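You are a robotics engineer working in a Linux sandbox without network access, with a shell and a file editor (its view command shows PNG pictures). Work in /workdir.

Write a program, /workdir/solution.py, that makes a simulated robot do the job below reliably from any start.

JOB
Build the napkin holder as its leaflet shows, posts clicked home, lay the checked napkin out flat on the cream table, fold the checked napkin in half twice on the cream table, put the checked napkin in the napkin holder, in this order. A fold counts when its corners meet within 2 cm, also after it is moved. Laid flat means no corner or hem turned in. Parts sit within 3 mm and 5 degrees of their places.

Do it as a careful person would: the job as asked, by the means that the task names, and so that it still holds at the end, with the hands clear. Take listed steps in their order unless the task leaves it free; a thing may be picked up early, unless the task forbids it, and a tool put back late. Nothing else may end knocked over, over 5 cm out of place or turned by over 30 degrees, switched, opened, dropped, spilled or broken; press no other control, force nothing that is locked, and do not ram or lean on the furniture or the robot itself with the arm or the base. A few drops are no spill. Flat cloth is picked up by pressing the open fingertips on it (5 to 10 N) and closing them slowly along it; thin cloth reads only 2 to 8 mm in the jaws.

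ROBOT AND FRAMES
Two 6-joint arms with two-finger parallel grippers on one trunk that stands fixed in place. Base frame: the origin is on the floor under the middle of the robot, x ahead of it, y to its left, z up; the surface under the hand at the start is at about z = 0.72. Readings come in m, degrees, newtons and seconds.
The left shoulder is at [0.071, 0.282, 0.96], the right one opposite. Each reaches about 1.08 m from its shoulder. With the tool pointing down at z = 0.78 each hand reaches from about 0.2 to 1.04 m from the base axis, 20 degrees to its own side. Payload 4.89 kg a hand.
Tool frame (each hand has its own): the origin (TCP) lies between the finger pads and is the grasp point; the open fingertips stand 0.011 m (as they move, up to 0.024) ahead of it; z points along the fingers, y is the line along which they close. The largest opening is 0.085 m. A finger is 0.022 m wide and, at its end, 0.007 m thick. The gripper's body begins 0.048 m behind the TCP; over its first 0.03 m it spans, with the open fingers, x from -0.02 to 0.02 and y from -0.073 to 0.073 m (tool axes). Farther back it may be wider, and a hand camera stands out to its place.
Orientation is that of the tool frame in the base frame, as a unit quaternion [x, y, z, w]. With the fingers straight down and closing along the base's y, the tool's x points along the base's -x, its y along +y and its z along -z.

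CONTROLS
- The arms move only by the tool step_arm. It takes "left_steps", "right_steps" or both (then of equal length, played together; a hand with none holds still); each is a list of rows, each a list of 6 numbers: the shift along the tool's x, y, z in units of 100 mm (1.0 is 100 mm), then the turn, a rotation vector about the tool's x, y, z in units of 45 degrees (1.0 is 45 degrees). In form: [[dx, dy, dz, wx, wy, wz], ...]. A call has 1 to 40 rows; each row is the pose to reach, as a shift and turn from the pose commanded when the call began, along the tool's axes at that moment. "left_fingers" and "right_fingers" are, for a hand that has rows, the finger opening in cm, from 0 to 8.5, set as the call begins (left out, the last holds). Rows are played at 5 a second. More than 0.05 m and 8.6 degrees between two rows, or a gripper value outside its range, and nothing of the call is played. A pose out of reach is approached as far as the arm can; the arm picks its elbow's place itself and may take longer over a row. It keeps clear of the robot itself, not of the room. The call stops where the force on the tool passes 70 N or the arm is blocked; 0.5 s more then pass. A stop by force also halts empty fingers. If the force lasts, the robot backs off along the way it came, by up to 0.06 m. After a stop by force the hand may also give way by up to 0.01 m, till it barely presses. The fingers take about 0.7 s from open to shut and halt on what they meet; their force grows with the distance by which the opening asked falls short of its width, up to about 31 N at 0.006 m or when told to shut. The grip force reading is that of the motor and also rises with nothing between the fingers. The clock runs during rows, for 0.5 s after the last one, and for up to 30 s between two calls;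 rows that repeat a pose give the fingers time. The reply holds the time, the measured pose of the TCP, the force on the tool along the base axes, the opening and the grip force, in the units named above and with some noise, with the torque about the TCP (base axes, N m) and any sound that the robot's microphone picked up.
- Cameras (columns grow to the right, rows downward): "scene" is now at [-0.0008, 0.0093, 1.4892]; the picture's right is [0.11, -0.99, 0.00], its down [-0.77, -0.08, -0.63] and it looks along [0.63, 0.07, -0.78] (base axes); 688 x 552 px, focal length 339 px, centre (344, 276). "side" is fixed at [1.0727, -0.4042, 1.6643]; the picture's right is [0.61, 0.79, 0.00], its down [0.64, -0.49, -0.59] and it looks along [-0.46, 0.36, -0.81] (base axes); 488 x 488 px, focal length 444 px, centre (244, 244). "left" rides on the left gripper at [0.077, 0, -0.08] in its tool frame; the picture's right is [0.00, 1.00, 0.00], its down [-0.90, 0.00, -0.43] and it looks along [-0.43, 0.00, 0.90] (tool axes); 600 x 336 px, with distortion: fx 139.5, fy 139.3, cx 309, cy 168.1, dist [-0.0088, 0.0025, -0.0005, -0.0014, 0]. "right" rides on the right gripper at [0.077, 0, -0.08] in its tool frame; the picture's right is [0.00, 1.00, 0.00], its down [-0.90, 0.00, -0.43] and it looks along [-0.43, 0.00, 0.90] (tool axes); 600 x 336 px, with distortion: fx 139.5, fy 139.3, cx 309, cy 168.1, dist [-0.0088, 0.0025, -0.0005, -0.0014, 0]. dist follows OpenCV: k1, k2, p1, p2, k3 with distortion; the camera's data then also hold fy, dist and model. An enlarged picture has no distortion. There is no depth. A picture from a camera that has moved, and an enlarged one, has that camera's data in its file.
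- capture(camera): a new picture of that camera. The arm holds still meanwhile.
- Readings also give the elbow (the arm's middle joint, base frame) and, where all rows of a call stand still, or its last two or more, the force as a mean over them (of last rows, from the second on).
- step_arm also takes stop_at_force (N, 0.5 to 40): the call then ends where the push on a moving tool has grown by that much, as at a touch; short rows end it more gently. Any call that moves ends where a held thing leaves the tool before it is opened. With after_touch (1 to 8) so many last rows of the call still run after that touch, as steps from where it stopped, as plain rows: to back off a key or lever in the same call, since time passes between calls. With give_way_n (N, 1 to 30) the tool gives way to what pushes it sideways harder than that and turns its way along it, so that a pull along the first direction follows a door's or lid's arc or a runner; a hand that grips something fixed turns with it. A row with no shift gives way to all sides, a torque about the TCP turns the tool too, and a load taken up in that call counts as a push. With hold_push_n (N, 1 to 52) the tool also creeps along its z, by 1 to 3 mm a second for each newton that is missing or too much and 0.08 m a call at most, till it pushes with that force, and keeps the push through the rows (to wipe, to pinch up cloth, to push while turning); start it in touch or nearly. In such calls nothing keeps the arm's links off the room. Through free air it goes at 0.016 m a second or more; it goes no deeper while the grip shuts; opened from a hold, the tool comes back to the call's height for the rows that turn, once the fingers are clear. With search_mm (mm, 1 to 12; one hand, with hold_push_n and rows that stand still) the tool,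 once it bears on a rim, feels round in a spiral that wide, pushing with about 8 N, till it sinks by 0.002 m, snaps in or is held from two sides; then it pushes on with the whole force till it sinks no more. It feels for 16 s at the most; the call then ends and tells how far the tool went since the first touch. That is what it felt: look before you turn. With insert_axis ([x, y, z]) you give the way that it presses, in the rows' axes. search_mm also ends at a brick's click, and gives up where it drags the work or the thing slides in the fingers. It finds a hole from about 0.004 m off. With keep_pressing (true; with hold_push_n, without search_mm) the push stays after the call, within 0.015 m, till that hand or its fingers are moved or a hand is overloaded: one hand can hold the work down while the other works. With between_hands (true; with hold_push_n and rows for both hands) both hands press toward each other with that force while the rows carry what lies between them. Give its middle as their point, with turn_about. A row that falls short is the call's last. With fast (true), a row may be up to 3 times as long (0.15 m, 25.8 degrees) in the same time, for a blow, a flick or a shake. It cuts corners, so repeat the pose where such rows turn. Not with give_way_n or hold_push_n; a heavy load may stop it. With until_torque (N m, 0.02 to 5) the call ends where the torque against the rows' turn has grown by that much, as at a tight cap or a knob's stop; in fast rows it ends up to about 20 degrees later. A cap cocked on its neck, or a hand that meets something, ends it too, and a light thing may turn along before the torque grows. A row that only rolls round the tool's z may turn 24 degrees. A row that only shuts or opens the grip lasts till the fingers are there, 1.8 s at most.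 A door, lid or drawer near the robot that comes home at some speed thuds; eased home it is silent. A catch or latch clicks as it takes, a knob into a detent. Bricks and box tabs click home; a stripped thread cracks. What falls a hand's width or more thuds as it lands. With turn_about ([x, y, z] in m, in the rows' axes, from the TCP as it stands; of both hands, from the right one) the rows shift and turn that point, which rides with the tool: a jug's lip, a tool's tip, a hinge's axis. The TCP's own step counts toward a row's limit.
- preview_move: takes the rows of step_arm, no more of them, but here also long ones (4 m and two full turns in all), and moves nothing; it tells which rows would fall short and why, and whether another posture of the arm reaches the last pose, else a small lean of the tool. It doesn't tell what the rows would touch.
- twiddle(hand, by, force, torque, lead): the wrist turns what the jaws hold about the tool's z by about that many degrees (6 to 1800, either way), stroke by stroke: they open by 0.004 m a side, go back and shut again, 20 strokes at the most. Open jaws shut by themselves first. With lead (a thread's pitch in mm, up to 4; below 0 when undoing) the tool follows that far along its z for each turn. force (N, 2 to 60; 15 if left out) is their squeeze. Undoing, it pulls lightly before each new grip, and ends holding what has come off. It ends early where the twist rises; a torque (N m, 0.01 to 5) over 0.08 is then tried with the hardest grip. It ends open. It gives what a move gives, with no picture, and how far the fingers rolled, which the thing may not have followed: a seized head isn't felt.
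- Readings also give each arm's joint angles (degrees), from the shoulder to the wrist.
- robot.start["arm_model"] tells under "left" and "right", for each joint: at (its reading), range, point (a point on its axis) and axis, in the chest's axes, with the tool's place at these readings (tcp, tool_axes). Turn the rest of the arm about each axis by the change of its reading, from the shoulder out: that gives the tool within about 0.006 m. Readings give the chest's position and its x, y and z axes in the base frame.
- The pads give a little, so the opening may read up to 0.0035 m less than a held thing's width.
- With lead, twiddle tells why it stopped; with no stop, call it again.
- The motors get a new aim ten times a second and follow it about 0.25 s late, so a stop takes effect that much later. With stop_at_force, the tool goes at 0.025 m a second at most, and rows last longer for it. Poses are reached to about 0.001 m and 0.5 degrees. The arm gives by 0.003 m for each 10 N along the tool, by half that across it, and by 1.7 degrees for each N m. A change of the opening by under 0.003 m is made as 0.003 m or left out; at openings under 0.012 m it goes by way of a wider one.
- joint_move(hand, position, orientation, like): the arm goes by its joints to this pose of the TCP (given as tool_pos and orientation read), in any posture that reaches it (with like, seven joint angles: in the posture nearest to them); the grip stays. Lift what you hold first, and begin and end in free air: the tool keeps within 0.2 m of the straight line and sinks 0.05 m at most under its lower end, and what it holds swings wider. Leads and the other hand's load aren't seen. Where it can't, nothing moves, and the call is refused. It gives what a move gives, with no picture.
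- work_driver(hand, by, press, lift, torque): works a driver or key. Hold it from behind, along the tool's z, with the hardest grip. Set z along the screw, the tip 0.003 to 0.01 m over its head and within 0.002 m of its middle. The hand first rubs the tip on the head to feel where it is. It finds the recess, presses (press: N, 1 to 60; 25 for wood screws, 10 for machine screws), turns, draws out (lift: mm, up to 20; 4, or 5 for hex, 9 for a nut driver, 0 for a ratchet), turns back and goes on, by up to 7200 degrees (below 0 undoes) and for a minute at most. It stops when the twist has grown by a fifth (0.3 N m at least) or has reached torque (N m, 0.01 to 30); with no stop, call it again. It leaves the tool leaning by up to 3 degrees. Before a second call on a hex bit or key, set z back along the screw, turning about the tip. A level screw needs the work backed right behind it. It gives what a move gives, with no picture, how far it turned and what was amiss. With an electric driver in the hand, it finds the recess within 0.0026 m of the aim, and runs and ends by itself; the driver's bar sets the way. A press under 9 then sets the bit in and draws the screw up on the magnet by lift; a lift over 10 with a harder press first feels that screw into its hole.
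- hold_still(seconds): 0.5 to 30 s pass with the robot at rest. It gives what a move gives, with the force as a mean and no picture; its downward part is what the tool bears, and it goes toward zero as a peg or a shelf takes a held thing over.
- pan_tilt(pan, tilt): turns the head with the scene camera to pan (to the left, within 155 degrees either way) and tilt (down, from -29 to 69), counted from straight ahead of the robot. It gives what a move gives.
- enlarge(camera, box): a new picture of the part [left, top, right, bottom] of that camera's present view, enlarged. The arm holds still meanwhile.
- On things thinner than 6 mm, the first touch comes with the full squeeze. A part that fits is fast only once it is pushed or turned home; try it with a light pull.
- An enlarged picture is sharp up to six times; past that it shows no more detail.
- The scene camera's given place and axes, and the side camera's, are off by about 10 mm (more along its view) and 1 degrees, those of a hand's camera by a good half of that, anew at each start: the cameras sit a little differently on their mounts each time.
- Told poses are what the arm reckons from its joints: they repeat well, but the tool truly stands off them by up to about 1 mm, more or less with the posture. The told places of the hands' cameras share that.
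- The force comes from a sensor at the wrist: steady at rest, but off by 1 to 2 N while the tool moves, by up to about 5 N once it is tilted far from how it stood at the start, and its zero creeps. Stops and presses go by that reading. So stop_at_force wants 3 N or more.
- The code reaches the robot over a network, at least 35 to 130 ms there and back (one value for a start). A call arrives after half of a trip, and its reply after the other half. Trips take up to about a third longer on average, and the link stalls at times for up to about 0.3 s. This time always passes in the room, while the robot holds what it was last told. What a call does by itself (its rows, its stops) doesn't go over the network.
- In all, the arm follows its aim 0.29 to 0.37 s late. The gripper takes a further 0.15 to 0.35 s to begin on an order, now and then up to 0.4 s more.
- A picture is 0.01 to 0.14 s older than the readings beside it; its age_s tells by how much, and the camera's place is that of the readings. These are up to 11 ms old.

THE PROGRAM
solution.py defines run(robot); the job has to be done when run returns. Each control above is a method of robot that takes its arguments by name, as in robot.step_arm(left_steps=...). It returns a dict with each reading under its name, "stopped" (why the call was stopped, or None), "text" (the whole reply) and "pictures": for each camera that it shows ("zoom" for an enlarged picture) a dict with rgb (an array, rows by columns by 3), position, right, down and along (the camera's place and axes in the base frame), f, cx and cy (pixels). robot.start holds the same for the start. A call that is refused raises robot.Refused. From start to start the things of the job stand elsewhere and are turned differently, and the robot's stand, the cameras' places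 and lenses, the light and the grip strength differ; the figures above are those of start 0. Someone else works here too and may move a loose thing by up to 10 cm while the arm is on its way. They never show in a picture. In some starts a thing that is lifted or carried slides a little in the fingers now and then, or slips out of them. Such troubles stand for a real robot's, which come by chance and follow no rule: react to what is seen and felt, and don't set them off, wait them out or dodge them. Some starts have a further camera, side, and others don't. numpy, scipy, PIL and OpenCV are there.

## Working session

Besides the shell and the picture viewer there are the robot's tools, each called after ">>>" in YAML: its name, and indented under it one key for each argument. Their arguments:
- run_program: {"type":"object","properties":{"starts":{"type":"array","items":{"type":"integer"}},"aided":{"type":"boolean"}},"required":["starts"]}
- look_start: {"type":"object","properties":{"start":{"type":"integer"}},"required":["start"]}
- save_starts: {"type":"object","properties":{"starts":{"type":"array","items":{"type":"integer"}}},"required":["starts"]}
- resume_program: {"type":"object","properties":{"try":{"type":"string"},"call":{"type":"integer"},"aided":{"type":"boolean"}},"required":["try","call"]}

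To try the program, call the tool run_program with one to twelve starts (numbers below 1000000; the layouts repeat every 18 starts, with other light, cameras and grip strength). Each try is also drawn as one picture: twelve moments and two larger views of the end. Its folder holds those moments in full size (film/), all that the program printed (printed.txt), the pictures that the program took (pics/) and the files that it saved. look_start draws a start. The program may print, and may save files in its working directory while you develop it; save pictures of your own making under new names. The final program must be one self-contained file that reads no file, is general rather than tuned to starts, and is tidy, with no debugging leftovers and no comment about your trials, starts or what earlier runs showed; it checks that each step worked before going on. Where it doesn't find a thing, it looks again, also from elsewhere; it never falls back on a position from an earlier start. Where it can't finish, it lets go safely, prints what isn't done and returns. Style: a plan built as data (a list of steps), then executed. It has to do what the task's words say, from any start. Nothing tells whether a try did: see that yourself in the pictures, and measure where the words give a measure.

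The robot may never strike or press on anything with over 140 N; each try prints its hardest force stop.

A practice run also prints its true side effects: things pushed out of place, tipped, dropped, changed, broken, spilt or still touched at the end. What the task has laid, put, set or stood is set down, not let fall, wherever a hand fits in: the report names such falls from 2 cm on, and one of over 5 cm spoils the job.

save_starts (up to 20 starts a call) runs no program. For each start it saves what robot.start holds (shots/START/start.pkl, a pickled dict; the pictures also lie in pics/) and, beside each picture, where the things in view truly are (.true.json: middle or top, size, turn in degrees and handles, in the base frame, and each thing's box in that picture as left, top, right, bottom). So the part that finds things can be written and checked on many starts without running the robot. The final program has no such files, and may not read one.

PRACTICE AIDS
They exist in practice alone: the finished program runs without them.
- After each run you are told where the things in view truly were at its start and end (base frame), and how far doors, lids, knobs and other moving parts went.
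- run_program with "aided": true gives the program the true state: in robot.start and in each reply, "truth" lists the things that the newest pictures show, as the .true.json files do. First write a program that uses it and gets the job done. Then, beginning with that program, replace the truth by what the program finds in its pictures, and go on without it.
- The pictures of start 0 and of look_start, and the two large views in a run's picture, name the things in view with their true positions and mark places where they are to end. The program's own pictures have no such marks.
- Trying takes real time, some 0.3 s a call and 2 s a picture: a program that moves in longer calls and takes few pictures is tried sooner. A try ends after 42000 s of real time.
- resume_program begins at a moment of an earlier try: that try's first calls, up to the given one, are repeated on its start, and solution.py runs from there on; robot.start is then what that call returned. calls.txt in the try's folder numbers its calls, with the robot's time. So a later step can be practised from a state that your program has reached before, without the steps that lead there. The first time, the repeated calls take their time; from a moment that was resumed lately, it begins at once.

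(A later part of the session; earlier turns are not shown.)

```bash
cd /workdir && cat src/build.py
```

```text
# ---------------------------------------------------------------- looking the work over

def locate_plate(bench):
    """Search the table for the plate from high above."""
    bench.take_over("right")
    for y, tilt in ((-0.2, 10), (-0.35, 25), (0.0, 25), (-0.3, -10), (-0.6, 10), (0.1, 0)):
        bench.travel("right", pose(vec(0.5, y, 1.2), facing(0, tilt)), fingers=0.085)
        view = bench.eyes["right"].look()
        view.white = table_white(view)
        holder = find_plate(view)
        if holder is not None:
            known = np.eye(4) if bench.holder is None else bench.holder
            bench.holder = nearest_alike(holder, known, SYMMETRIES[POST])
            return
    raise Trouble("the base does not show")


def nearest_alike(frame, other, symmetries):
    return max((frame @ symmetry for symmetry in symmetries), key=lambda alike: np.sum(alike[:3, :3] * other[:3, :3]))


def calibrate(bench, hand):
    """Work out how the hand's camera really sits, from several views of the plate."""
    eye, views, middle = bench.eyes[hand], [], bench.holder[:3, 3]
    out, eye.white = heading(middle - bench.rig.arms[hand].root), None
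    for yaw, distance in ((80, 0.36), (0, 0.42), (-80, 0.36), (0, 0.27)):
        if bench.viewpoint(hand, middle, distance, out + yaw) is not None:
            views.append(bench.view(hand, area(middle, 0.17, 0.02), distance, out + yaw))
    if len(views) < 3:
        raise Trouble(f"the {hand} camera can't get near the base")

    def fit(guess):
        values, share = fit_edges(views, PLATE, lambda v: (slid(guess, v[6:]), jolted(np.eye(4), v)),
                                  [0.005] * 3 + [0.7] * 3 + [0.01, 0.01, 2],
                                  (0.02, 0.016, 0.012, 0.008, 0.005, 0.003, 0.002, 0.001, 0.001))
        note('calib', hand, len(views), values * 1000, share)
        return jolted(np.eye(4), values), slid(guess, values[6:]), share

    trim, holder, share = best_around(fit, bench.holder, 0.018)
    if share < 0.65:
        raise Trouble(f"the {hand} camera's views of the base disagree")
    eye.trim, bench.holder = trim, holder


def get_bearings(bench):
    rig = bench.rig
    rig.follow({hand: [shifted(rig.tool(hand), UP * max(0, 1.1 - rig.place(hand)[2]))] for hand in HANDS})
    locate_plate(bench)
    bench.back = bench.holder[0, 3] + SLAB.half[0] + 0.02
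    for hand in HANDS:
        calibrate(bench, hand)
    bench.view("right", area(bench.holder[:3, 3] + vec(-0.08, 0.05, 0), 0.01), 0.55)
    view = bench.eyes["right"].look()
    bench.table = find_table(view, bench.holder)
    plan = Plan(bench.holder[:3, 3], 0.7, 0.005, TABLE + 0.02)
    heap = plan.places(np.argwhere(ndimage.binary_opening(plan.draw(view, colour_maps(view)["napkin"]) > 0.5)))
    heap = heap[inside(bench.table, heap) > 0]
    if len(heap):
        bench.napkin = at_height((heap.min(0) + heap.max(0)) / 2, TABLE)
        bench.heap = block(bench.napkin, np.ptp(heap, axis=0) / 2 + (0, 0, 0.07))
    note('table', bench.table, 'heap', bench.heap and (bench.heap[0][:3, 3], bench.heap[1]))
    take_stock(bench)


def track_holder(bench, views, span=0.006, held=()):
    """Fit the holder anew in views that show enough of it; tells whether it is about where it was thought to be."""
    whole, others = holder_shape(frozenset(bench.fitted)), [(part.shape, part.frame) for part in bench.loose] + list(held)

    def fit(guess):
        values, share = fit_edges(views, whole, lambda v: (shifted(slid(guess, v), UP * v[3]), None),
                                  (0.005, 0.005, 1.5, 0.0005), np.geomspace(span, 0.001, 5), others)
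        return slid(guess, values), share

    holder, share = best_around(fit, bench.holder, span) if span > 0.01 else fit(bench.holder)
    note('holder', (holder - bench.holder)[:2, 3] * 1000, round(heading(holder[:3, 0]), 1), round(share, 2))
    dbg(views[-1], 'holder', (whole, holder), *held)
    if share > 0.55:
        bench.holder = holder
    return share > 0.55


def holder_box(bench):
    return apply(bench.holder, SLAB.corners + SIGNS * (0.02, 0.02, 0.025) + UP * 0.025)


def check_holder(bench, hand=None):
    """Look at the holder from above, and search for it if it has been moved."""
    for _ in range(2):
        view = bench.view(hand or bench.nearer_hand(bench.holder[:3, 3]), holder_box(bench), 0.36)
        if track_holder(bench, [view], 0.02):
            return view
        locate_plate(bench)
    raise Trouble("the holder does not show clearly")


@functools.cache
def holder_shape(seats):
    boxes = list(PLATE.boxes)
    for seat in seats:
        frame, shape = SEATS[seat], POST if seat[0] == "post" else SLAT
        boxes += list(np.c_[apply(frame, shape.boxes[:, :3]), shape.boxes[:, 3:] @ np.abs(frame[:3, :3]).T])
    return Shape(boxes)


def take_stock(bench):
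    """Find the holder and all loose parts anew, from as many places as it takes."""
    bench.loose = []
    check_holder(bench, "right")
    missing = {shape: 4 - list(bench.fitted.values()).count(shape) for shape in (POST, SLAT)}
    looks = [((-0.04, -0.11), 0.5), ((-0.04, -0.3), 0.36), ((-0.1, 0.1), 0.36), ((-0.14, -0.15), 0.3), ((0, 0), 0.3),
             ((0.1, -0.3), 0.3), ((-0.1, -0.5), 0.36), ((-0.05, 0.35), 0.36)]
    for k, (offset, distance) in enumerate(looks):
        middle = bench.holder[:3, 3] + vec(*offset, 0)
        hand = "right" if bench.viewpoint("right", middle, distance) is not None else "left"
        view = bench.view(hand, middle + SIGNS * (0.46 * distance, 0.7 * distance, 0), distance)
        for shape in (SLAT, POST):
            if missing[shape]:
                for frame, share in find_parts(view, shape, bench.supports(middle, 0.8 * distance, 0.004), missing[shape], bench.things()):
                    if share > 0.55 or k >= 4:
                        bench.loose.append(Part(shape, frame))
                        missing[shape] -= 1
        dbg(view, 'stock', *bench.things())
        if not any(missing.values()):
            break
    bench.back = max([bench.back] + [apply(part.frame, part.shape.corners)[:, 0].max() + 0.02 for part in bench.loose])
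    note('stock', k, [(p.place.round(3).tolist()) for p in bench.loose])


# ---------------------------------------------------------------- handling the parts

def gap_between(first, second):
    """Distance and angle between two frames."""
    return norm((first - second)[:3, 3]), np.degrees(Rotation.from_matrix(first[:3, :3].T @ second[:3, :3]).magnitude())


def sight_part(bench, view, part):
    """The part's frame in a close view, if it is about where it was."""
    shape, others = part.shape, bench.things(skip=part)
    found = find_parts(view, shape, bench.supports(part.place, 0.03, 0.002), 1, others)
    found += [fit_flat([view], shape, guess, others=others) for guess in (part.frame, part.frame @ END_FOR_END)]
    frame, share = max(found, key=lambda fit: fit[1])
    note('sight', [round(f[1], 2) for f in found])
    dbg(view, 'pick', (shape, frame))
    if share < 0.55:
        raise Trouble("the part is no longer where it was")
    return frame


def close_on(bench, hand, grip, tool):
    """Lower the open fingers to that pose and shut them."""
    rig = bench.rig
    rig.move(hand, shifted(tool, UP * 0.04), fingers=grip.width + PLAY, rest=3)
    if rig.move(hand, tool, speed=0.06, stop_at_force=8)["stopped"]:
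        rig.nudge(hand, UP * 0.06)
        raise Trouble("the fingers met something on their way to the part")
    rig.stay(hand, fingers=0)
    if not gripping(rig, hand, grip):
        let_go(bench, hand, grip)
        raise Trouble("the fingers did not shut on the part")


def gripping(rig, hand, grip):
    return grip.width - 0.005 < rig.opening(hand) < grip.width + 0.003


def let_go(bench, hand, grip):
    bench.rig.stay(hand, 3, fingers=grip.width + PLAY)
    bench.load = None
    bench.rig.nudge(hand, UP * 0.06, speed=0.12)


def pick(bench, part, hand, grip, tool):
    """Look at the part once more and take it, unless it lies so differently that the grip has to be chosen anew."""
    bench.take_over(hand)
    bench.travel(hand, backed(tool, part.shape), fingers=0.085)
    view = bench.eyes[hand].look(apply(part.frame, part.shape.corners + SIGNS * 0.018))
    expected = tool @ np.linalg.inv(grip.frame)
    part.frame = nearest_alike(sight_part(bench, view, part), expected, SYMMETRIES[part.shape])
    distance, angle = gap_between(part.frame, expected)
    note('pick', hand, round(distance * 1000, 1), round(angle, 1))
    if distance > 0.008 or angle > 8:
        return False
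    close_on(bench, hand, grip, part.frame @ grip.frame)
    place = apply(np.linalg.inv(bench.rig.tool(hand)), part.place)
    bench.load = Load(part, hand, grip, pose(place * (1, 0, 1), grip.frame[:3, :3].T))
    bench.loose.remove(part)
    bench.rig.nudge(hand, UP * 0.06, speed=0.12)
    check_load(bench)
    return True


def check_load(bench):
    """Make sure that the part is still in the fingers, and measure how it sits there."""
    load, tool = bench.load, bench.rig.tool(bench.load.hand)
    if not gripping(bench.rig, load.hand, load.grip):
        raise Trouble("the part has slipped in or out of the fingers")
    view = bench.eyes[load.hand].look(apply(tool @ load.frame, load.shape.corners + SIGNS * 0.012))

    # A slat is seen along its length, which tells no more than its place across the fingers.
    leeway = (0.003, 0.001, 0.003, 0.3, 2, 0.3) if load.shape is POST else (1e-5, 0.001, 1e-5, 0.01, 0.01, 0.3)

    def fit(x, z, angle):
        def placed(values):
            return (pose(load.frame[:3, 3] + (x, 0, z) + values[:3], rotation(np.radians(values[3:] + (0, angle, 0))))
                    @ pose((0, 0, 0), load.frame[:3, :3]))
        values, share = fit_edges([view], load.shape, lambda v: (tool @ placed(v), None), leeway,
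                                  (0.003, 0.002, 0.001, 0.0006))
        return share, placed(values)

    share, frame = fit(0, 0, 0)
    if share < 0.65 and load.shape is POST:
        shifts = itertools.product((-0.006, 0, 0.006), (-0.003, 0.003, 0.009), (-16, -8, 0, 8, 16))
        share, frame = max([(share + 0.1, frame)] + [fit(*shift) for shift in shifts], key=lambda option: option[0])
    note('held', (frame - load.frame)[:3, 3] * 1000, np.degrees(Rotation.from_matrix(frame[:3, :3] @ load.frame[:3, :3].T).as_rotvec()), round(share, 2))
    dbg(view, 'held', (load.shape, tool @ frame))
    if share > 0.45:
        load.frame = frame
    return tool @ load.frame


def set_down(bench, frame):
    rig, load = bench.rig, bench.load
    bench.travel(load.hand, shifted(load.tool(frame), UP * 0.03), speed=0.2)
    check_load(bench)
    rig.move(load.hand, shifted(load.tool(frame), UP * 0.01), speed=0.1)
    rig.move(load.hand, shifted(load.tool(frame), -UP * 0.012), speed=0.02, stop_at_force=4)
    let_go(bench, load.hand, load.grip)
    bench.loose.append(Part(load.shape, frame))


def enter_post(bench, seat, seated):
    """Lower the post onto its peg, feeling round for it if need be; tells whether it has sunk in."""
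    rig, load, snaps = bench.rig, bench.load, bench.rig.snaps
    rig.move(load.hand, shifted(seated, UP * 0.013), speed=0.05)
    rig.move(load.hand, shifted(seated, -UP * 0.003), speed=0.02, stop_at_force=5)
    note('touch', (rig.tool(load.hand) - seated)[:3, 3] * 1000)
    if rig.place(load.hand)[2] > seated[2, 3] + 0.005:
        rig.stay(load.hand, 5, hold_push_n=12, search_mm=4, insert_axis=(-seated[2, :3]).tolist())
        note('search', (rig.tool(load.hand) - seated)[:3, 3] * 1000)
    rig.nudge(load.hand, -UP * 0.01, speed=0.015, stop_at_force=10)
    if rig.snaps > snaps:
        bench.clicked.add(seat)
    elif check_load(bench)[2, 3] > PLATE_TOP + POST.half[2] + 0.005:
        rig.nudge(load.hand, UP * 0.02, speed=0.06)
        return False
    return True


def enter_slat(bench, seat, seated):
    """Dip one lower corner of the slat into its groove, slide it to the groove's back and side by feel,
    straighten it and lower it; tells whether it is to stay there."""
    rig, hand, frame = bench.rig, bench.load.hand, bench.holder @ SEATS[seat]
    along, across, corner = frame[:3, 0], frame[:3, 1], SLAT.half * (1, -1, -1)
    lever = apply(np.linalg.inv(seated) @ frame, corner)

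    def swung(tool, axis, degrees, shift=0.0):
        pivot = apply(tool, lever)
        return pose(pivot + shift, turn(axis, degrees)) @ shifted(tool, -pivot)

    def feel(shift):
        stopped = rig.nudge(hand, shift, speed=0.008, stop_at_force=4)["stopped"]
        note('feel', bool(stopped), (apply(np.linalg.inv(frame) @ rig.tool(hand), lever) - corner) * 1000)

    ready = swung(swung(seated, along, 12), across, 1.5, UP * 0.04 + 0.0025 * (across - along))
    rig.move(hand, ready, speed=0.05, rest=1)
    rig.move(hand, shifted(ready, -UP * 0.007), speed=0.01, stop_at_force=4)
    feel(along * 0.006)
    rig.move(hand, swung(rig.tool(hand), across, -1.5, -along * 0.0003), speed=0.01)
    feel(-across * 0.007)
    tool = rig.tool(hand)
    rig.move(hand, *[swung(tool, along, -3 * k, (across * 0.0001 - UP * 0.001) * k) for k in range(1, 5)], speed=0.01)
    note('upright', rig.force(hand))
    rig.nudge(hand, -UP * 0.04, speed=0.02, stop_at_force=6)
    note('down', (apply(np.linalg.inv(frame) @ rig.tool(hand), lever) - corner) * 1000)
    # A slat that resists being drawn out again is wedged in both grooves, and pressing its ends frees it.
    return rig.place(hand)[2] < seated[2, 3] + 0.006 or bool(rig.nudge(hand, UP * 0.05, stop_at_force=7)["stopped"])


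def insert(bench, seat, frame):
    """Bring the held part over its seat, look at both once more and put it in."""
    rig, load, hand = bench.rig, bench.load, bench.load.hand
    relative = np.linalg.inv(bench.holder) @ frame
    entry, enter, tries = (0.017, enter_post, 3) if load.shape is POST else (0.05, enter_slat, 1)
    for _ in range(tries):
        bench.travel(hand, shifted(load.tool(bench.holder @ relative), UP * (entry + 0.06)), speed=0.2)
        held = [(load.shape, check_load(bench))]
        views = [bench.eyes[hand].look(holder_box(bench))]
        if not track_holder(bench, views, held=held):
            raise Trouble("the holder is no longer where it was")
        rig.move(hand, shifted(load.tool(bench.holder @ relative), UP * entry), speed=0.1, rest=1)
        held.append((load.shape, check_load(bench)))
        views.append(bench.eyes[hand].look(apply(bench.holder @ SEATS[seat], load.shape.corners + SIGNS * 0.03 - UP * 0.02)))
        track_holder(bench, views, 0.002, held)
        if enter(bench, seat, load.tool(bench.holder @ relative)):
            bench.fitted[seat] = load.shape
            return let_go(bench, hand, load.grip)
    raise Trouble("the part does not go in")


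def press(bench, top, forces, enough):
    """Press on a place with shut fingertips, force by force, till it clicks or is low enough; tells its height."""
    rig, blocks = bench.rig, bench.blocks()
    for tilt, hand in itertools.product((0, 15, 30, 45), sorted(HANDS, key=lambda h: norm(rig.place(h) - top))):
        axes = facing(heading(top - rig.arms[hand].root), tilt)
        tool = pose(top + UP * 0.011 * np.sin(np.radians(tilt)) - axes[:, 2] * TIP, axes)
        if bench.room(hand, shifted(tool, UP * 0.02), 0, blocks) > 0 and rig.arms[hand].margin(shifted(tool, UP * 0.06)) > 8:
            break
    else:
        raise Trouble("no hand reaches the part")
    bench.take_over(hand)
    bench.travel(hand, shifted(tool, UP * 0.035), fingers=0)
    snaps = rig.snaps
    for force in forces:
        rig.move(hand, shifted(tool, -UP * 0.004 * (1 + force / 3)), speed=0.02 if force == 5 else 0.01, stop_at_force=force)
        height = rig.place(hand)[2] - tool[2, 3]
        note('press', round(height * 1000, 1))
        if rig.snaps > snaps or height < enough:
            break
    rig.nudge(hand, UP * 0.04, speed=0.12)
    return height


def press_home(bench, seat):
    """Press a post till it clicks, or a slat at both ends; the fingertips' height tells whether it is home."""
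    if seat in bench.clicked:
        return
    shape, snaps = bench.fitted[seat], bench.rig.snaps
    spots = apply(bench.holder @ SEATS[seat], [(x, 0, shape.half[2]) for x in ((0,) if shape is POST else (0.075, -0.075))])
    if shape is POST:
        heights = [press(bench, spots[0], (5, 25, 35), -0.005)]
    else:
        heights = [press(bench, spot, (5,), 0) for spot in spots]
        for _ in range(4):
            if max(heights) > 0.001:
                high = int(np.argmax(heights))
                heights[high] = press(bench, spots[high], (5, 15, 25), max(0.001, min(heights) - 0.004))
    if min(heights) < -0.005:
        del bench.fitted[seat]
        raise Trouble("the part is not in its seat")
    if shape is POST and bench.rig.snaps > snaps:
        bench.clicked.add(seat)
    elif max(heights) > (0.0007 if shape is POST else 0.002):
        raise Trouble("the part does not go home")


def pull_holder(bench, seat, shift):
    """Slide the holder by the middle of one of its slats."""
    check_holder(bench)
    frame = bench.holder @ SEATS[seat]
    blocks = bench.fixtures()
    cost, hand, grip, tool, _ = best_leg(*[{key: hold for key, hold in holds(bench, SLAT, place, blocks).items() if key[1].centred}
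                                           for place in (frame, shifted(frame, shift))])
    if cost == np.inf:
        raise Trouble("no hand reaches the holder's side")
    bench.take_over(hand)
    bench.travel(hand, shifted(tool, UP * 0.06), fingers=grip.width + PLAY)
    close_on(bench, hand, grip, tool)
    start = bench.rig.place(hand)
    bench.rig.nudge(hand, shift, speed=0.06)
    bench.holder = shifted(bench.holder, at_height(bench.rig.place(hand) - start, 0))
    let_go(bench, hand, grip)
    check_holder(bench)
    press_home(bench, seat)


def urgency(bench, part):
    """How soon a slat should be used: close to the plate it gets walled in, in front of it it is in the way."""
    points = apply(np.linalg.inv(bench.holder) @ part.frame, np.linspace(-part.shape.half, part.shape.half, 9) * (1, 0, 0))
    gap = np.abs(points[:, :2]).max(1).min() - SLAB.half[0]
    return (80 * max(0, 0.055 - gap) + 3 * (np.abs(points[:, 1]).min() < 0.15 and points[:, 0].min() < -0.1)) * (part.shape is SLAT)


def fit_part(bench, seat):
    """Carry a part to the seat, with new grips on the way if need be, and press it home."""
    shape = POST if seat[0] == "post" else SLAT
    for _ in range(7):
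        if seat in bench.fitted:
            return press_home(bench, seat)
        goal = bench.holder @ SEATS[seat]
        ease = min((cost for cost, _ in holds(bench, shape, goal, bench.blocks()).values()), default=np.inf)
        leeway = inside(bench.table, apply(bench.holder, SLAB.corners)).min() - 0.02
        if ease > 1.2 and NEAR_SLAT in bench.fitted and leeway > 0.03:
            pull_holder(bench, NEAR_SLAT, -bench.holder[:3, 0] * min(leeway, 0.15))
            continue
        options = [(route(bench, part, goal), part) for part in bench.loose if part.shape is shape]
        if min((option[0][0] for option in options), default=np.inf) == np.inf:
            raise Trouble("no part is in sight that a hand could bring there")
        (cost, (_, hand, grip, here, there), last), part = min(options, key=lambda option: option[0][0] - urgency(bench, option[1]))
        note('leg', seat, round(cost, 1), last, hand, [(round(np.degrees(np.arccos(-T[2, 2]))), round(swing_and_yaw(T[:3, :3])[1])) for T in (here, there)])
        if pick(bench, part, hand, grip, here):
            frame = there @ np.linalg.inv(grip.frame)
            insert(bench, seat, frame) if last else set_down(bench, frame)
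    raise Trouble("the part does not get there")


def put_back(bench):
    """Free the hand: a part that it still holds goes back to where it was taken."""
    load = bench.load
    if load is not None and bench.rig.opening(load.hand) > 0.005:
        bench.travel(load.hand, shifted(load.tool(load.origin), UP * 0.04), speed=0.15)
        bench.rig.nudge(load.hand, -UP * 0.06, speed=0.02, stop_at_force=4)
        let_go(bench, load.hand, load.grip)
    bench.load = None


def sort_out_parts(bench):
    put_back(bench)
    take_stock(bench)
```

```bash
cd /workdir && ls runs | tail -30; for s in 74 76; do echo "=== $s"; cat runs/060_start$s/printed.txt | head -30; grep ">> " runs/060_start$s/log.txt | grep -v ">> pic" | cut -c1-200 | head -150 | tail -90; done
```

```text
058_start45
058_start46
058_start47
058_start49
058_start50
058_start52
059_start54
059_start55
059_start56
059_start57
059_start58
059_start59
059_start60
059_start61
059_start63
059_start64
059_start65
059_start70
060_start72
060_start73
060_start74
060_start75
060_start76
060_start77
060_start78
060_start79
060_start80
060_start81
060_start82
060_start83
=== 74
click the near right post home: the part does not go in
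click the near right post home: the right hand did not get there: stopped in row 12 (right hand): the held thing left the tool; the commanded pose is now the measured one
click the near right post home: no part is in sight that a hand could bring there
click the near right post home: no part is in sight that a hand could bring there
click the near right post home: no part is in sight that a hand could bring there
Not done: click the near right post home; slide the left slat in; slide the right slat in; slide the near slat in; slide the far slat in; make room for the napkin; lay the napkin out flat; fold the napkin in half; fold the napkin in half again; put the napkin in the holder; take the hands away
   >> VARIANT (None, 0.04) True 3
   >> STEP find the base and its parts 0
   >> calib left 4 [   4.7697   -2.5806   -9.966   -24.0626 -227.2084  621.4252   -3.8021    3.245    96.3181] 0.9482733607292175
   >> calib right 4 [   0.4094    2.6087   -6.6636  157.4373  307.7379 -378.5247    0.9046   -1.8653  565.8983] 0.939182698726654
   >> table [[ 0.581  -0.8551  0.72  ]
   >> holder [-0.3406  0.1145] 0.5 0.96
   >> stock 0 [[0.617, -0.007, 0.736], [0.67, 0.052, 0.736], [0.973, -0.257, 0.736], [0.864, -0.12, 0.736], [0.769, -0.172, 0.735], [0.855, -0.263, 0.735], [0.658, -0.282, 0.735], [0.743, -0.32, 0.735
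   >> STEP click the far left post home 51
   >> leg ('post', 0) 3.2 False right [(0, 37), (0, 90)]
   >> sight [1.0, 1.0, 0.71]
   >> held [-0.8361 -0.2869  0.0322] [ 0.0076 -0.1157 -0.0366] 0.83
   >> held [0.521  0.3242 4.6269] [ 0.0757 -6.2296 -0.061 ] 0.8
   >> leg ('post', 0) 2.2 True left [(45, 90), (45, 1)]
   >> sight [0.84, 0.84, 0.62]
   >> held [-0.0107 -0.0205  0.0879] [-0.021  -0.151   0.0176] 0.78
   >> held [-0.3044  0.4712  0.5528] [-0.0289  0.0509  0.0345] 0.89
   >> holder [-2.4861  2.549 ] 0.1 0.86
   >> held [-0.2814  0.0482  0.3514] [-0.0325  0.0335  0.0245] 0.94
   >> holder [ 0.0014 -0.4453] 0.0 0.87
   >> touch [ 0.1728 -0.3499  8.657 ]
   >> search [ 3.0728  0.1501 -1.243 ]
   >> STEP click the far right post home 133
   >> leg ('post', 3) 1.6 True right [(45, 102), (45, 0)]
   >> sight [0.73, 0.75, 0.53]
   >> held [-0.3002 -0.2097 -0.2548] [-0.0105 -0.5268 -0.0067] 0.83
   >> held [-0.5967  0.0235  0.9533] [ 0.0026  0.0385 -0.0152] 0.85
   >> holder [ 1.0702 -3.7982] 0.6 0.85
   >> held [-0.0822  0.0077  0.1324] [ 0.0044 -0.0486 -0.0134] 0.86
   >> holder [0.3493 0.4845] 0.6 0.88
   >> touch [ 0.319  -0.4691  8.9905]
   >> search [-0.681  -0.4691 -0.2095]
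   >> STEP click the near left post home 183
   >> leg ('post', 1) 1.6 True right [(45, 92), (45, -89)]
   >> sight [0.91, 0.92, 0.69]
   >> held [-0.7125 -0.005  -0.0547] [ 0.0213  0.5913 -0.0348] 0.83
   >> held [ 0.2532  0.0095 -0.6265] [ 0.0255 -0.3453 -0.0384] 0.84
   >> holder [4.2427 1.817 ] 0.2 0.78
   >> held [-0.2427 -0.0111  0.2612] [ 0.0142 -0.4635 -0.0407] 0.86
   >> holder [ 0.5584 -0.2747] 0.4 0.76
   >> touch [ 0.2589 -0.2979  8.6127]
   >> search [-2.8411  0.5021  0.4127]
   >> held [-0.2364 -0.1818  0.0882] [ 0.0271 -1.6291 -0.0573] 0.76
   >> press 1.7
   >> press 0.5
   >> STEP click the near right post home 239
   >> leg ('post', 2) 1.6 True right [(45, -123), (45, 90)]
   >> sight [0.92, 0.91, 0.71]
   >> held [-0.3457  0.004  -1.0807] [ 0.003  -0.2148 -0.0244] 0.92
   >> held [ 0.2229 -0.0748 -0.057 ] [ 0.0002  0.2443 -0.0239] 0.93
   >> holder [0.5444 0.2043] 0.1 0.68
   >> held [-0.4762  0.1846  0.6353] [ 0.0335 -0.3501 -0.0456] 0.85
   >> holder [1.4359 0.5029] -0.3 0.68
   >> touch [0.183  0.2904 7.856 ]
   >> search [-0.517   2.2904  6.756 ]
   >> held [ 0.2809 -0.0837 -0.4299] [ 0.0007 -0.0882 -0.0228] 0.81
   >> held [ 0.4663 -0.1929 -0.615 ] [ 0.01    0.0341 -0.0164] 0.92
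   >> holder [ 1.5394 -0.4391] -0.0 0.67
   >> held [-0.2613  0.0765  0.2476] [ 0.0084 -0.1415 -0.0185] 0.89
   >> holder [0.9521 0.7548] -0.4 0.65
   >> touch [-0.0256  0.4302  8.003 ]
   >> search [0.0744 0.3302 7.103 ]
   >> held [ 1.3715  0.0406 -1.4322] [ 0.0039  0.103  -0.0167] 0.85
   >> held [ 0.1371 -0.0582 -0.2655] [-0.0038 -0.2121 -0.0128] 0.89
   >> holder [-0.7452 -0.5925] -0.1 0.65
   >> held [ 0.0776  0.0685 -0.0939] [-0.016   0.0739  0.004 ] 0.88
   >> holder [0.4402 0.3642] -0.3 0.66
   >> touch [0.4671 0.4057 7.6973]
   >> search [0.0671 0.4057 5.9973]
   >> held [ 1.7301  0.0076 -2.1763] [-0.0044 -0.6186 -0.0156] 0.81
   >> TROUBLE the part does not go in
   >> holder [-8.6213 -0.889 ] 0.2 0.84
   >> stock 0 [[0.617, -0.006, 0.736], [0.669, 0.053, 0.736], [0.967, -0.249, 0.736], [0.864, -0.119, 0.736], [0.744, -0.32, 0.735]]
   >> STEP click the near right post home 443
   >> leg ('post', 2) 1.6 True right [(45, -124), (45, 90)]
   >> sight [0.94, 0.95, 0.74]
   >> held [-0.7366 -0.0349 -0.8361] [-0.0043 -0.174  -0.0241] 0.87
   >> TROUBLE the right hand did not get there: stopped in row 12 (right hand): the held thing left the tool; the commanded pose is now the measured one
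   >> holder [0.3055 0.0095] 0.4 0.87
   >> stock 7 [[0.617, -0.006, 0.736], [0.671, 0.055, 0.736], [0.965, -0.247, 0.736], [0.864, -0.119, 0.736]]
   >> STEP click the near right post home 483
   >> TROUBLE no part is in sight that a hand could bring there
   >> holder [-0.0292 -0.2295] 0.4 0.87
   >> stock 7 [[0.617, -0.006, 0.736], [0.672, 0.053, 0.736], [0.966, -0.247, 0.736], [0.865, -0.119, 0.736]]
   >> STEP click the near right post home 509
   >> TROUBLE no part is in sight that a hand could bring there
   >> holder [-0.1724 -0.0186] 0.3 0.86
   >> stock 7 [[0.617, -0.006, 0.736], [0.67, 0.052, 0.736], [0.864, -0.119, 0.736], [0.966, -0.248, 0.736]]
   >> STEP click the near right post home 533
   >> TROUBLE no part is in sight that a hand could bring there
=== 76
slide the near slat in: the part has slipped in or out of the fingers
slide the far slat in: no part is in sight that a hand could bring there
slide the far slat in: no part is in sight that a hand could bring there
slide the far slat in: no part is in sight that a hand could bring there
slide the far slat in: no part is in sight that a hand could bring there
slide the far slat in: no part is in sight that a hand could bring there
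Not done: slide the far slat in; make room for the napkin; lay the napkin out flat; fold the napkin in half; fold the napkin in half again; put the napkin in the holder; take the hands away
   >> search [ 1.0175 -0.5142  0.7182]
   >> STEP click the near left post home 129
   >> leg ('post', 1) 2.0 True right [(33, -165), (57, 0)]
   >> sight [0.96, 0.95, 0.74]
   >> held [-0.3951 -0.7019 -1.0619] [-0.0063  0.0399  0.0264] 0.89
   >> held [ 0.2381 -0.086  -0.171 ] [-0.0307  0.3905  0.0383] 0.91
   >> holder [0.0223 1.196 ] 0.2 0.89
   >> held [-0.039   0.0664  0.0515] [-0.0056 -0.007   0.045 ] 0.82
   >> holder [ 0.6799 -0.0688] -0.0 0.92
   >> touch [-0.2745 -0.9451 -0.7897]
   >> STEP click the near right post home 164
   >> leg ('post', 2) 2.6 False right [(0, -179), (0, 0)]
   >> sight [0.98, 0.98, 0.69]
   >> held [-0.8079 -0.8431  0.3883] [-0.0693 -0.3208  0.0416] 0.95
   >> held [-0.0727 -0.1191 -0.3411] [-0.0685  0.9228  0.0946] 0.9
   >> leg ('post', 2) 1.6 True right [(45, 0), (45, 90)]
   >> sight [0.88, 0.85, 0.65]
   >> held [-1.2216 -0.8069  1.9454] [-0.038  -0.6427  0.0095] 0.88
   >> held [-0.2925 -0.1688  0.4704] [-0.0597  0.0102  0.0469] 0.87
   >> holder [ 0.4105 -0.0929] 0.2 0.91
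   >> held [-0.1052  0.0521  0.0978] [-0.0345 -0.0274  0.0266] 0.85
   >> holder [-0.0598 -0.0244] 0.3 0.86
   >> touch [0.2555 0.0248 8.9217]
   >> search [-0.8445  1.8248  0.8217]
   >> STEP slide the left slat in 225
   >> leg ('slat', 0) 1.6 True right [(0, -87), (0, 0)]
   >> sight [0.88, 0.89, 0.89]
   >> held [-0.     -0.4512 -0.    ] [-0.0001 -0.     -0.0197] 0.88
   >> held [-0.     -0.0742  0.    ] [-0.     -0.      0.0953] 0.92
   >> holder [-0.9902 -0.3677] 0.1 0.84
   >> held [-0.     -0.1385  0.    ] [-0.     -0.      0.0751] 0.93
   >> holder [-0.1908  0.0594] 0.2 0.86
   >> feel True [ 0.8587  2.2812 32.2894]
   >> feel True [ 1.0977 -0.4264 32.2485]
   >> upright [ 0.1 -0.5 -0.2]
   >> down [ 0.7919 -0.1359 -0.7068]
   >> press 0.1
   >> press 0.1
   >> STEP slide the right slat in 277
   >> leg ('slat', 2) 1.4 True right [(20, -93), (20, 0)]
   >> sight [0.86, 0.86, 0.86]
   >> held [ 0.     -0.5742  0.0001] [ 0.     -0.0001  0.0268] 0.86
   >> held [-0.0001  0.036   0.    ] [ 0.     -0.      0.0277] 0.94
   >> holder [0.1777 0.1554] 0.1 0.75
   >> held [-0.0001 -0.1214  0.0001] [ 0.0001 -0.0001  0.0653] 0.95
   >> holder [-0.021  -0.1325] 0.1 0.75
   >> feel True [ 0.6374  3.1787 33.0852]
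   >> feel True [ 0.7628  0.8024 31.469 ]
   >> upright [ 1.6 -0.1  0.9]
   >> down [ 0.0516  0.6708 -1.0289]
   >> press 0.1
   >> press 0.0
   >> STEP slide the near slat in 329
   >> leg ('slat', 1) 1.7 True right [(0, 5), (0, -90)]
   >> sight [0.85, 0.85, 0.85]
   >> TROUBLE the part has slipped in or out of the fingers
   >> holder [-0.0737  0.3153] 0.1 0.9
   >> stock 0 [[0.613, -0.564, 0.736], [0.605, -0.511, 0.726]]
   >> STEP slide the near slat in 343
   >> leg ('slat', 1) 1.2 True right [(0, 0), (0, -90)]
   >> sight [0.89, 0.89, 0.89]
   >> held [-0.    -0.686  0.   ] [-0.     -0.     -0.0854] 0.98
   >> held [-0.      0.2676 -0.    ] [-0.0001  0.     -0.0133] 0.95
   >> holder [-0.4841 -0.1229] -0.1 0.85
   >> held [-0.      0.0609  0.    ] [-0.0001  0.      0.01  ] 0.86
   >> holder [-0.1698 -0.2714] 0.0 0.84
   >> feel True [ 0.1733  1.7564 32.464 ]
   >> feel True [ 0.2115  0.3252 32.4954]
   >> upright [-0.3  0.2 -0.8]
   >> down [0.0841 0.8965 0.1521]
   >> press -0.2
   >> press -0.3
   >> STEP slide the far slat in 392
   >> TROUBLE no part is in sight that a hand could bring there
   >> holder [0.4261 0.3071] 0.0 0.92
   >> stock 0 [[0.605, -0.511, 0.726]]
   >> STEP slide the far slat in 397
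   >> TROUBLE no part is in sight that a hand could bring there
   >> holder [0.3425 0.2557] 0.0 0.93
   >> stock 0 [[0.605, -0.511, 0.726]]
   >> STEP slide the far slat in 402
   >> TROUBLE no part is in sight that a hand could bring there
   >> holder [-0.0006 -0.1461] 0.0 0.92
   >> stock 0 [[0.605, -0.511, 0.726]]
   >> STEP slide the far slat in 407
   >> TROUBLE no part is in sight that a hand could bring there
   >> holder [-0.1342 -0.0117] 0.0 0.92
   >> stock 0 [[0.605, -0.511, 0.726]]
   >> STEP slide the far slat in 412
   >> TROUBLE no part is in sight that a hand could bring there
```

```bash
cd /workdir && for s in 060_start79 060_start80 058_start38 058_start50 059_start60; do echo "=== $s"; head -4 runs/$s/printed.txt | cut -c1-220; grep ">> " runs/$s/log.txt | grep -v ">> pic" | grep -B9 -A3 -m2 "TROUBLE" | cut -c1-200; done; echo; echo ALL; for d in runs/058_* runs/059_* runs/060_*; do echo -n "$d: "; grep -h "TROUBLE\|STEP" $d/log.txt | awk '/STEP make room/{exit} /TROUBLE/{print}' | cut -c15-70 | uniq | tr '\n' '|'; echo; done
```

```text
=== 060_start79
slide the left slat in: the right hand did not get there: stopped in row 6 (right hand): the held thing left the tool; the commanded pose is now the measured one
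slide the right slat in: the part has slipped in or out of the fingers
slide the near slat in: no part is in sight that a hand could bring there
slide the near slat in: no part is in sight that a hand could bring there
   >> holder [-0.2011  0.8519] -0.3 0.89
   >> held [ 0.123  -0.1249 -0.0943] [-0.0166 -0.0176  0.0033] 0.98
   >> holder [-0.4459  0.0889] -0.2 0.84
   >> touch [-0.3166 -0.634   8.3806]
   >> search [-1.3166 -1.334   0.7806]
   >> STEP slide the left slat in 290
   >> leg ('slat', 0) 1.3 True right [(0, -96), (0, 180)]
   >> sight [0.91, 0.9, 0.9]
   >> held [-0.      0.0192  0.    ] [ 0.     -0.      0.0616] 0.88
   >> TROUBLE the right hand did not get there: stopped in row 6 (right hand): the held thing left the tool; the commanded pose is now the measured one
   >> holder [-0.703  -0.3679] -0.1 0.92
   >> stock 0 [[0.462, -0.314, 0.736], [0.429, -0.273, 0.736], [0.209, -0.119, 0.726], [0.254, -0.108, 0.726]]
   >> STEP slide the left slat in 310
--
   >> feel True [-0.6729  2.9241 33.4756]
   >> feel True [-0.7724  0.3874 32.7681]
   >> upright [ 0.4  0.2 -1. ]
   >> down [-0.7445  0.7507  1.8723]
   >> press -0.1
   >> press -0.2
   >> STEP slide the right slat in 367
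   >> leg ('slat', 2) 1.2 True right [(0, 0), (0, 0)]
   >> sight [0.82, 0.82, 0.82]
   >> TROUBLE the part has slipped in or out of the fingers
   >> holder [0.8085 0.3396] -0.1 0.89
   >> stock 0 [[0.462, -0.315, 0.736], [0.208, -0.119, 0.726], [0.254, -0.108, 0.726]]
   >> STEP slide the right slat in 383
=== 060_start80
click the near left post home: the part has slipped in or out of the fingers
click the near right post home: the holder is no longer where it was
slide the left slat in: the holder is no longer where it was
slide the right slat in: the right hand did not get there: stopped in row 4 (right hand): the held thing left the tool; the commanded pose is now the measured one
   >> held [-0.3601  0.044   0.6082] [ 0.022  -0.0441 -0.0123] 0.91
   >> holder [2.8729 1.1285] -0.9 0.77
   >> held [-0.2211  0.0173  0.1509] [0.0044 0.0216 0.0026] 0.91
   >> holder [0.1903 0.2946] -0.8 0.82
   >> touch [-0.0119  0.0604  8.1453]
   >> search [ 3.4881 -0.5396 -1.4547]
   >> STEP click the near left post home 158
   >> leg ('post', 1) 2.3 True right [(33, 4), (57, 179)]
   >> sight [0.62, 0.95, 0.75]
   >> TROUBLE the part has slipped in or out of the fingers
   >> holder [ 1.3508 -2.0777] -0.5 0.93
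   >> stock 0 [[0.493, -0.061, 0.736], [0.535, -0.063, 0.736], [0.669, -0.223, 0.736], [0.725, -0.264, 0.736], [0.517, -0.357, 0.735], [0.81, -0.311, 0.735]]
   >> STEP click the near left post home 176
--
   >> holder [ 0.132  -0.3241] -0.3 0.74
   >> touch [0.2722 0.0277 8.1816]
   >> search [ 2.4722  0.0277 -1.2184]
   >> STEP click the near right post home 216
   >> leg ('post', 2) 2.2 True right [(33, -5), (57, 0)]
   >> sight [0.94, 0.95, 0.76]
   >> held [-0.652   0.4358  0.9574] [-0.0396 -0.2295  0.0762] 0.68
   >> held [0.0763 0.0032 0.0336] [-0.0571  0.1627  0.1145] 0.77
   >> holder [ 0.1992 -0.753 ] 0.0 0.44
   >> TROUBLE the holder is no longer where it was
   >> holder [2.1631 0.42  ] -0.5 0.91
   >> stock 0 [[0.493, -0.061, 0.736], [0.535, -0.064, 0.736], [0.672, -0.224, 0.736], [0.726, -0.264, 0.736], [0.81, -0.311, 0.735]]
   >> STEP click the near right post home 250
=== 058_start38
slide the left slat in: the part has slipped in or out of the fingers
slide the far slat in: no part is in sight that a hand could bring there
slide the far slat in: no part is in sight that a hand could bring there
slide the far slat in: no part is in sight that a hand could bring there
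   >> held [-0.4295 -0.3066 -0.6243] [ 0.026  -0.2129 -0.0701] 0.83
   >> held [-0.113  -0.0005  0.2513] [ 0.0056 -0.0715 -0.0237] 0.96
   >> holder [-1.5157  1.038 ] 0.0 0.91
   >> held [-0.2424  0.1248  0.3507] [ 0.0166 -0.2512 -0.0353] 0.88
   >> holder [0.4363 0.4248] -0.2 0.92
   >> touch [ 0.2274 -0.1497  0.6471]
   >> STEP slide the left slat in 333
   >> leg ('slat', 0) 1.8 True left [(0, -96), (0, 0)]
   >> sight [0.77, 0.59, 0.59]
   >> TROUBLE the part has slipped in or out of the fingers
   >> holder [ 0.852  -1.8916] 0.1 0.92
   >> stock 0 [[0.691, 0.05, 0.726], [0.616, -0.006, 0.736], [0.865, -0.119, 0.736], [0.966, -0.247, 0.736]]
   >> STEP slide the left slat in 367
--
   >> upright [7.6 0.7 0.6]
   >> down [-2.0348 -0.1658 -0.4354]
   >> press -0.4
   >> press -0.4
   >> STEP slide the far slat in 587
   >> holder [-0.4569 -1.288 ] -0.5 0.86
   >> holder [1.3888 0.0432] -0.8 0.89
   >> press -0.2
   >> press -0.1
   >> TROUBLE no part is in sight that a hand could bring there
   >> holder [ 0.1139 -0.9749] -0.3 0.94
   >> stock 0 [[0.595, 0.051, 0.726]]
   >> STEP slide the far slat in 664
=== 058_start50
click the near left post home: the part has slipped in or out of the fingers
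click the near right post home: the right hand did not get there: stopped in row 11 (right hand): the held thing left the tool; the commanded pose is now the measured one
click the near right post home: no part is in sight that a hand could bring there
click the near right post home: no part is in sight that a hand could bring there
   >> held [-0.4401  0.153   0.5914] [ 0.0052 -0.1068  0.0065] 0.84
   >> holder [-0.8314 -1.0376] 0.2 0.81
   >> held [-0.0234 -0.0549 -0.0053] [ 0.0096 -0.1771 -0.0062] 0.91
   >> holder [0.0178 0.0832] 0.2 0.82
   >> touch [0.3285 0.0846 8.0812]
   >> search [-1.5715 -1.8154  0.3812]
   >> STEP click the near left post home 202
   >> leg ('post', 1) 1.6 True right [(33, 55), (57, 0)]
   >> sight [0.92, 0.92, 0.75]
   >> TROUBLE the part has slipped in or out of the fingers
   >> holder [-0.4323 -0.3161] -0.9 0.94
   >> stock 0 [[0.397, -0.439, 0.736], [0.652, -0.801, 0.736], [0.57, -0.67, 0.736], [0.441, -0.431, 0.736], [0.422, -0.657, 0.735], [0.382, -0.745, 0.735]]
   >> STEP click the near left post home 224
--
   >> touch [ 0.2083 -0.3274  8.7842]
   >> search [ 0.6083 -0.3274  1.8842]
   >> held [-0.244   0.1067  0.3341] [-0.0008 -0.3981  0.0025] 0.85
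   >> press 1.3
   >> press 0.0
   >> STEP click the near right post home 294
   >> leg ('post', 2) 1.6 True right [(45, 30), (45, -91)]
   >> sight [0.94, 0.94, 0.76]
   >> held [ 0.205   0.3063 -0.7109] [ 0.0529  0.0129 -0.04  ] 0.96
   >> TROUBLE the right hand did not get there: stopped in row 11 (right hand): the held thing left the tool; the commanded pose is now the measured one
   >> holder [-0.0075 -0.6262] -0.9 0.91
   >> stock 0 [[0.397, -0.439, 0.736], [0.567, -0.67, 0.736], [0.652, -0.802, 0.736], [0.44, -0.433, 0.736], [0.542, -0.696, 0.735]]
   >> STEP click the near right post home 318
=== 059_start60
slide the far slat in: the part has slipped in or out of the fingers
slide the far slat in: no part is in sight that a hand could bring there
slide the far slat in: no part is in sight that a hand could bring there
slide the far slat in: no part is in sight that a hand could bring there
   >> feel True [-1.9978  2.141  33.1123]
   >> feel True [-1.7812  0.1015 33.4639]
   >> upright [ 0.1 -0.4 -0.6]
   >> down [-1.8365  0.2041 -0.2157]
   >> press -0.1
   >> press 0.1
   >> STEP slide the far slat in 450
   >> leg ('slat', 3) 1.2 True right [(0, 0), (0, 90)]
   >> sight [0.77, 0.77, 0.77]
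   >> TROUBLE the part has slipped in or out of the fingers
   >> holder [-0.3498 -0.3733] 0.3 0.91
   >> stock 0 [[0.664, -0.343, 0.726]]
   >> STEP slide the far slat in 471
   >> TROUBLE no part is in sight that a hand could bring there
   >> holder [0.0309 0.0758] 0.3 0.91
   >> stock 0 [[0.664, -0.343, 0.726]]
   >> STEP slide the far slat in 478

ALL
runs/058_start36: 
runs/058_start38: the part has slipped in or out of the fingers|no part is in sight that a hand could bring there|
runs/058_start40: the fingers did not shut on the part|the holder is no longer where it was|
runs/058_start41: 
runs/058_start43: 
runs/058_start44: the holder is no longer where it was|
runs/058_start45: 
runs/058_start46: 
runs/058_start47: the fingers did not shut on the part|the part has slipped in or out of the fingers|the right hand did not get there: stopped in row 1 (righ|
runs/058_start49: 
runs/058_start50: the part has slipped in or out of the fingers|the right hand did not get there: stopped in row 11 (rig|no part is in sight that a hand could bring there|
runs/058_start52: 
runs/059_start54: the fingers did not shut on the part|
runs/059_start55: the right hand did not get there: stopped in row 12 (rig|
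runs/059_start56: the base does not show|
runs/059_start57: the right hand did not get there: stopped in row 7 (righ|
runs/059_start58: 
runs/059_start59: 
runs/059_start60: the part has slipped in or out of the fingers|no part is in sight that a hand could bring there|
runs/059_start61: the part has slipped in or out of the fingers|the part does not go in|
runs/059_start63: the fingers did not shut on the part|
runs/059_start64: the part is no longer where it was|
runs/059_start65: the fingers did not shut on the part|
runs/059_start70: 
runs/060_start72: 
runs/060_start73: 
runs/060_start74: the part does not go in|the right hand did not get there: stopped in row 12 (rig|no part is in sight that a hand could bring there|
runs/060_start75: 
runs/060_start76: the part has slipped in or out of the fingers|no part is in sight that a hand could bring there|
runs/060_start77: 
runs/060_start78: 
runs/060_start79: the right hand did not get there: stopped in row 6 (righ|the part has slipped in or out of the fingers|no part is in sight that a hand could bring there|
runs/060_start80: the part has slipped in or out of the fingers|the holder is no longer where it was|the right hand did not get there: stopped in row 4 (righ|the part has slipped in or out of the fingers|no part is in sight that a hand could bring there|
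runs/060_start81: 
runs/060_start82: 
runs/060_start83: the holder is no longer where it was|
```

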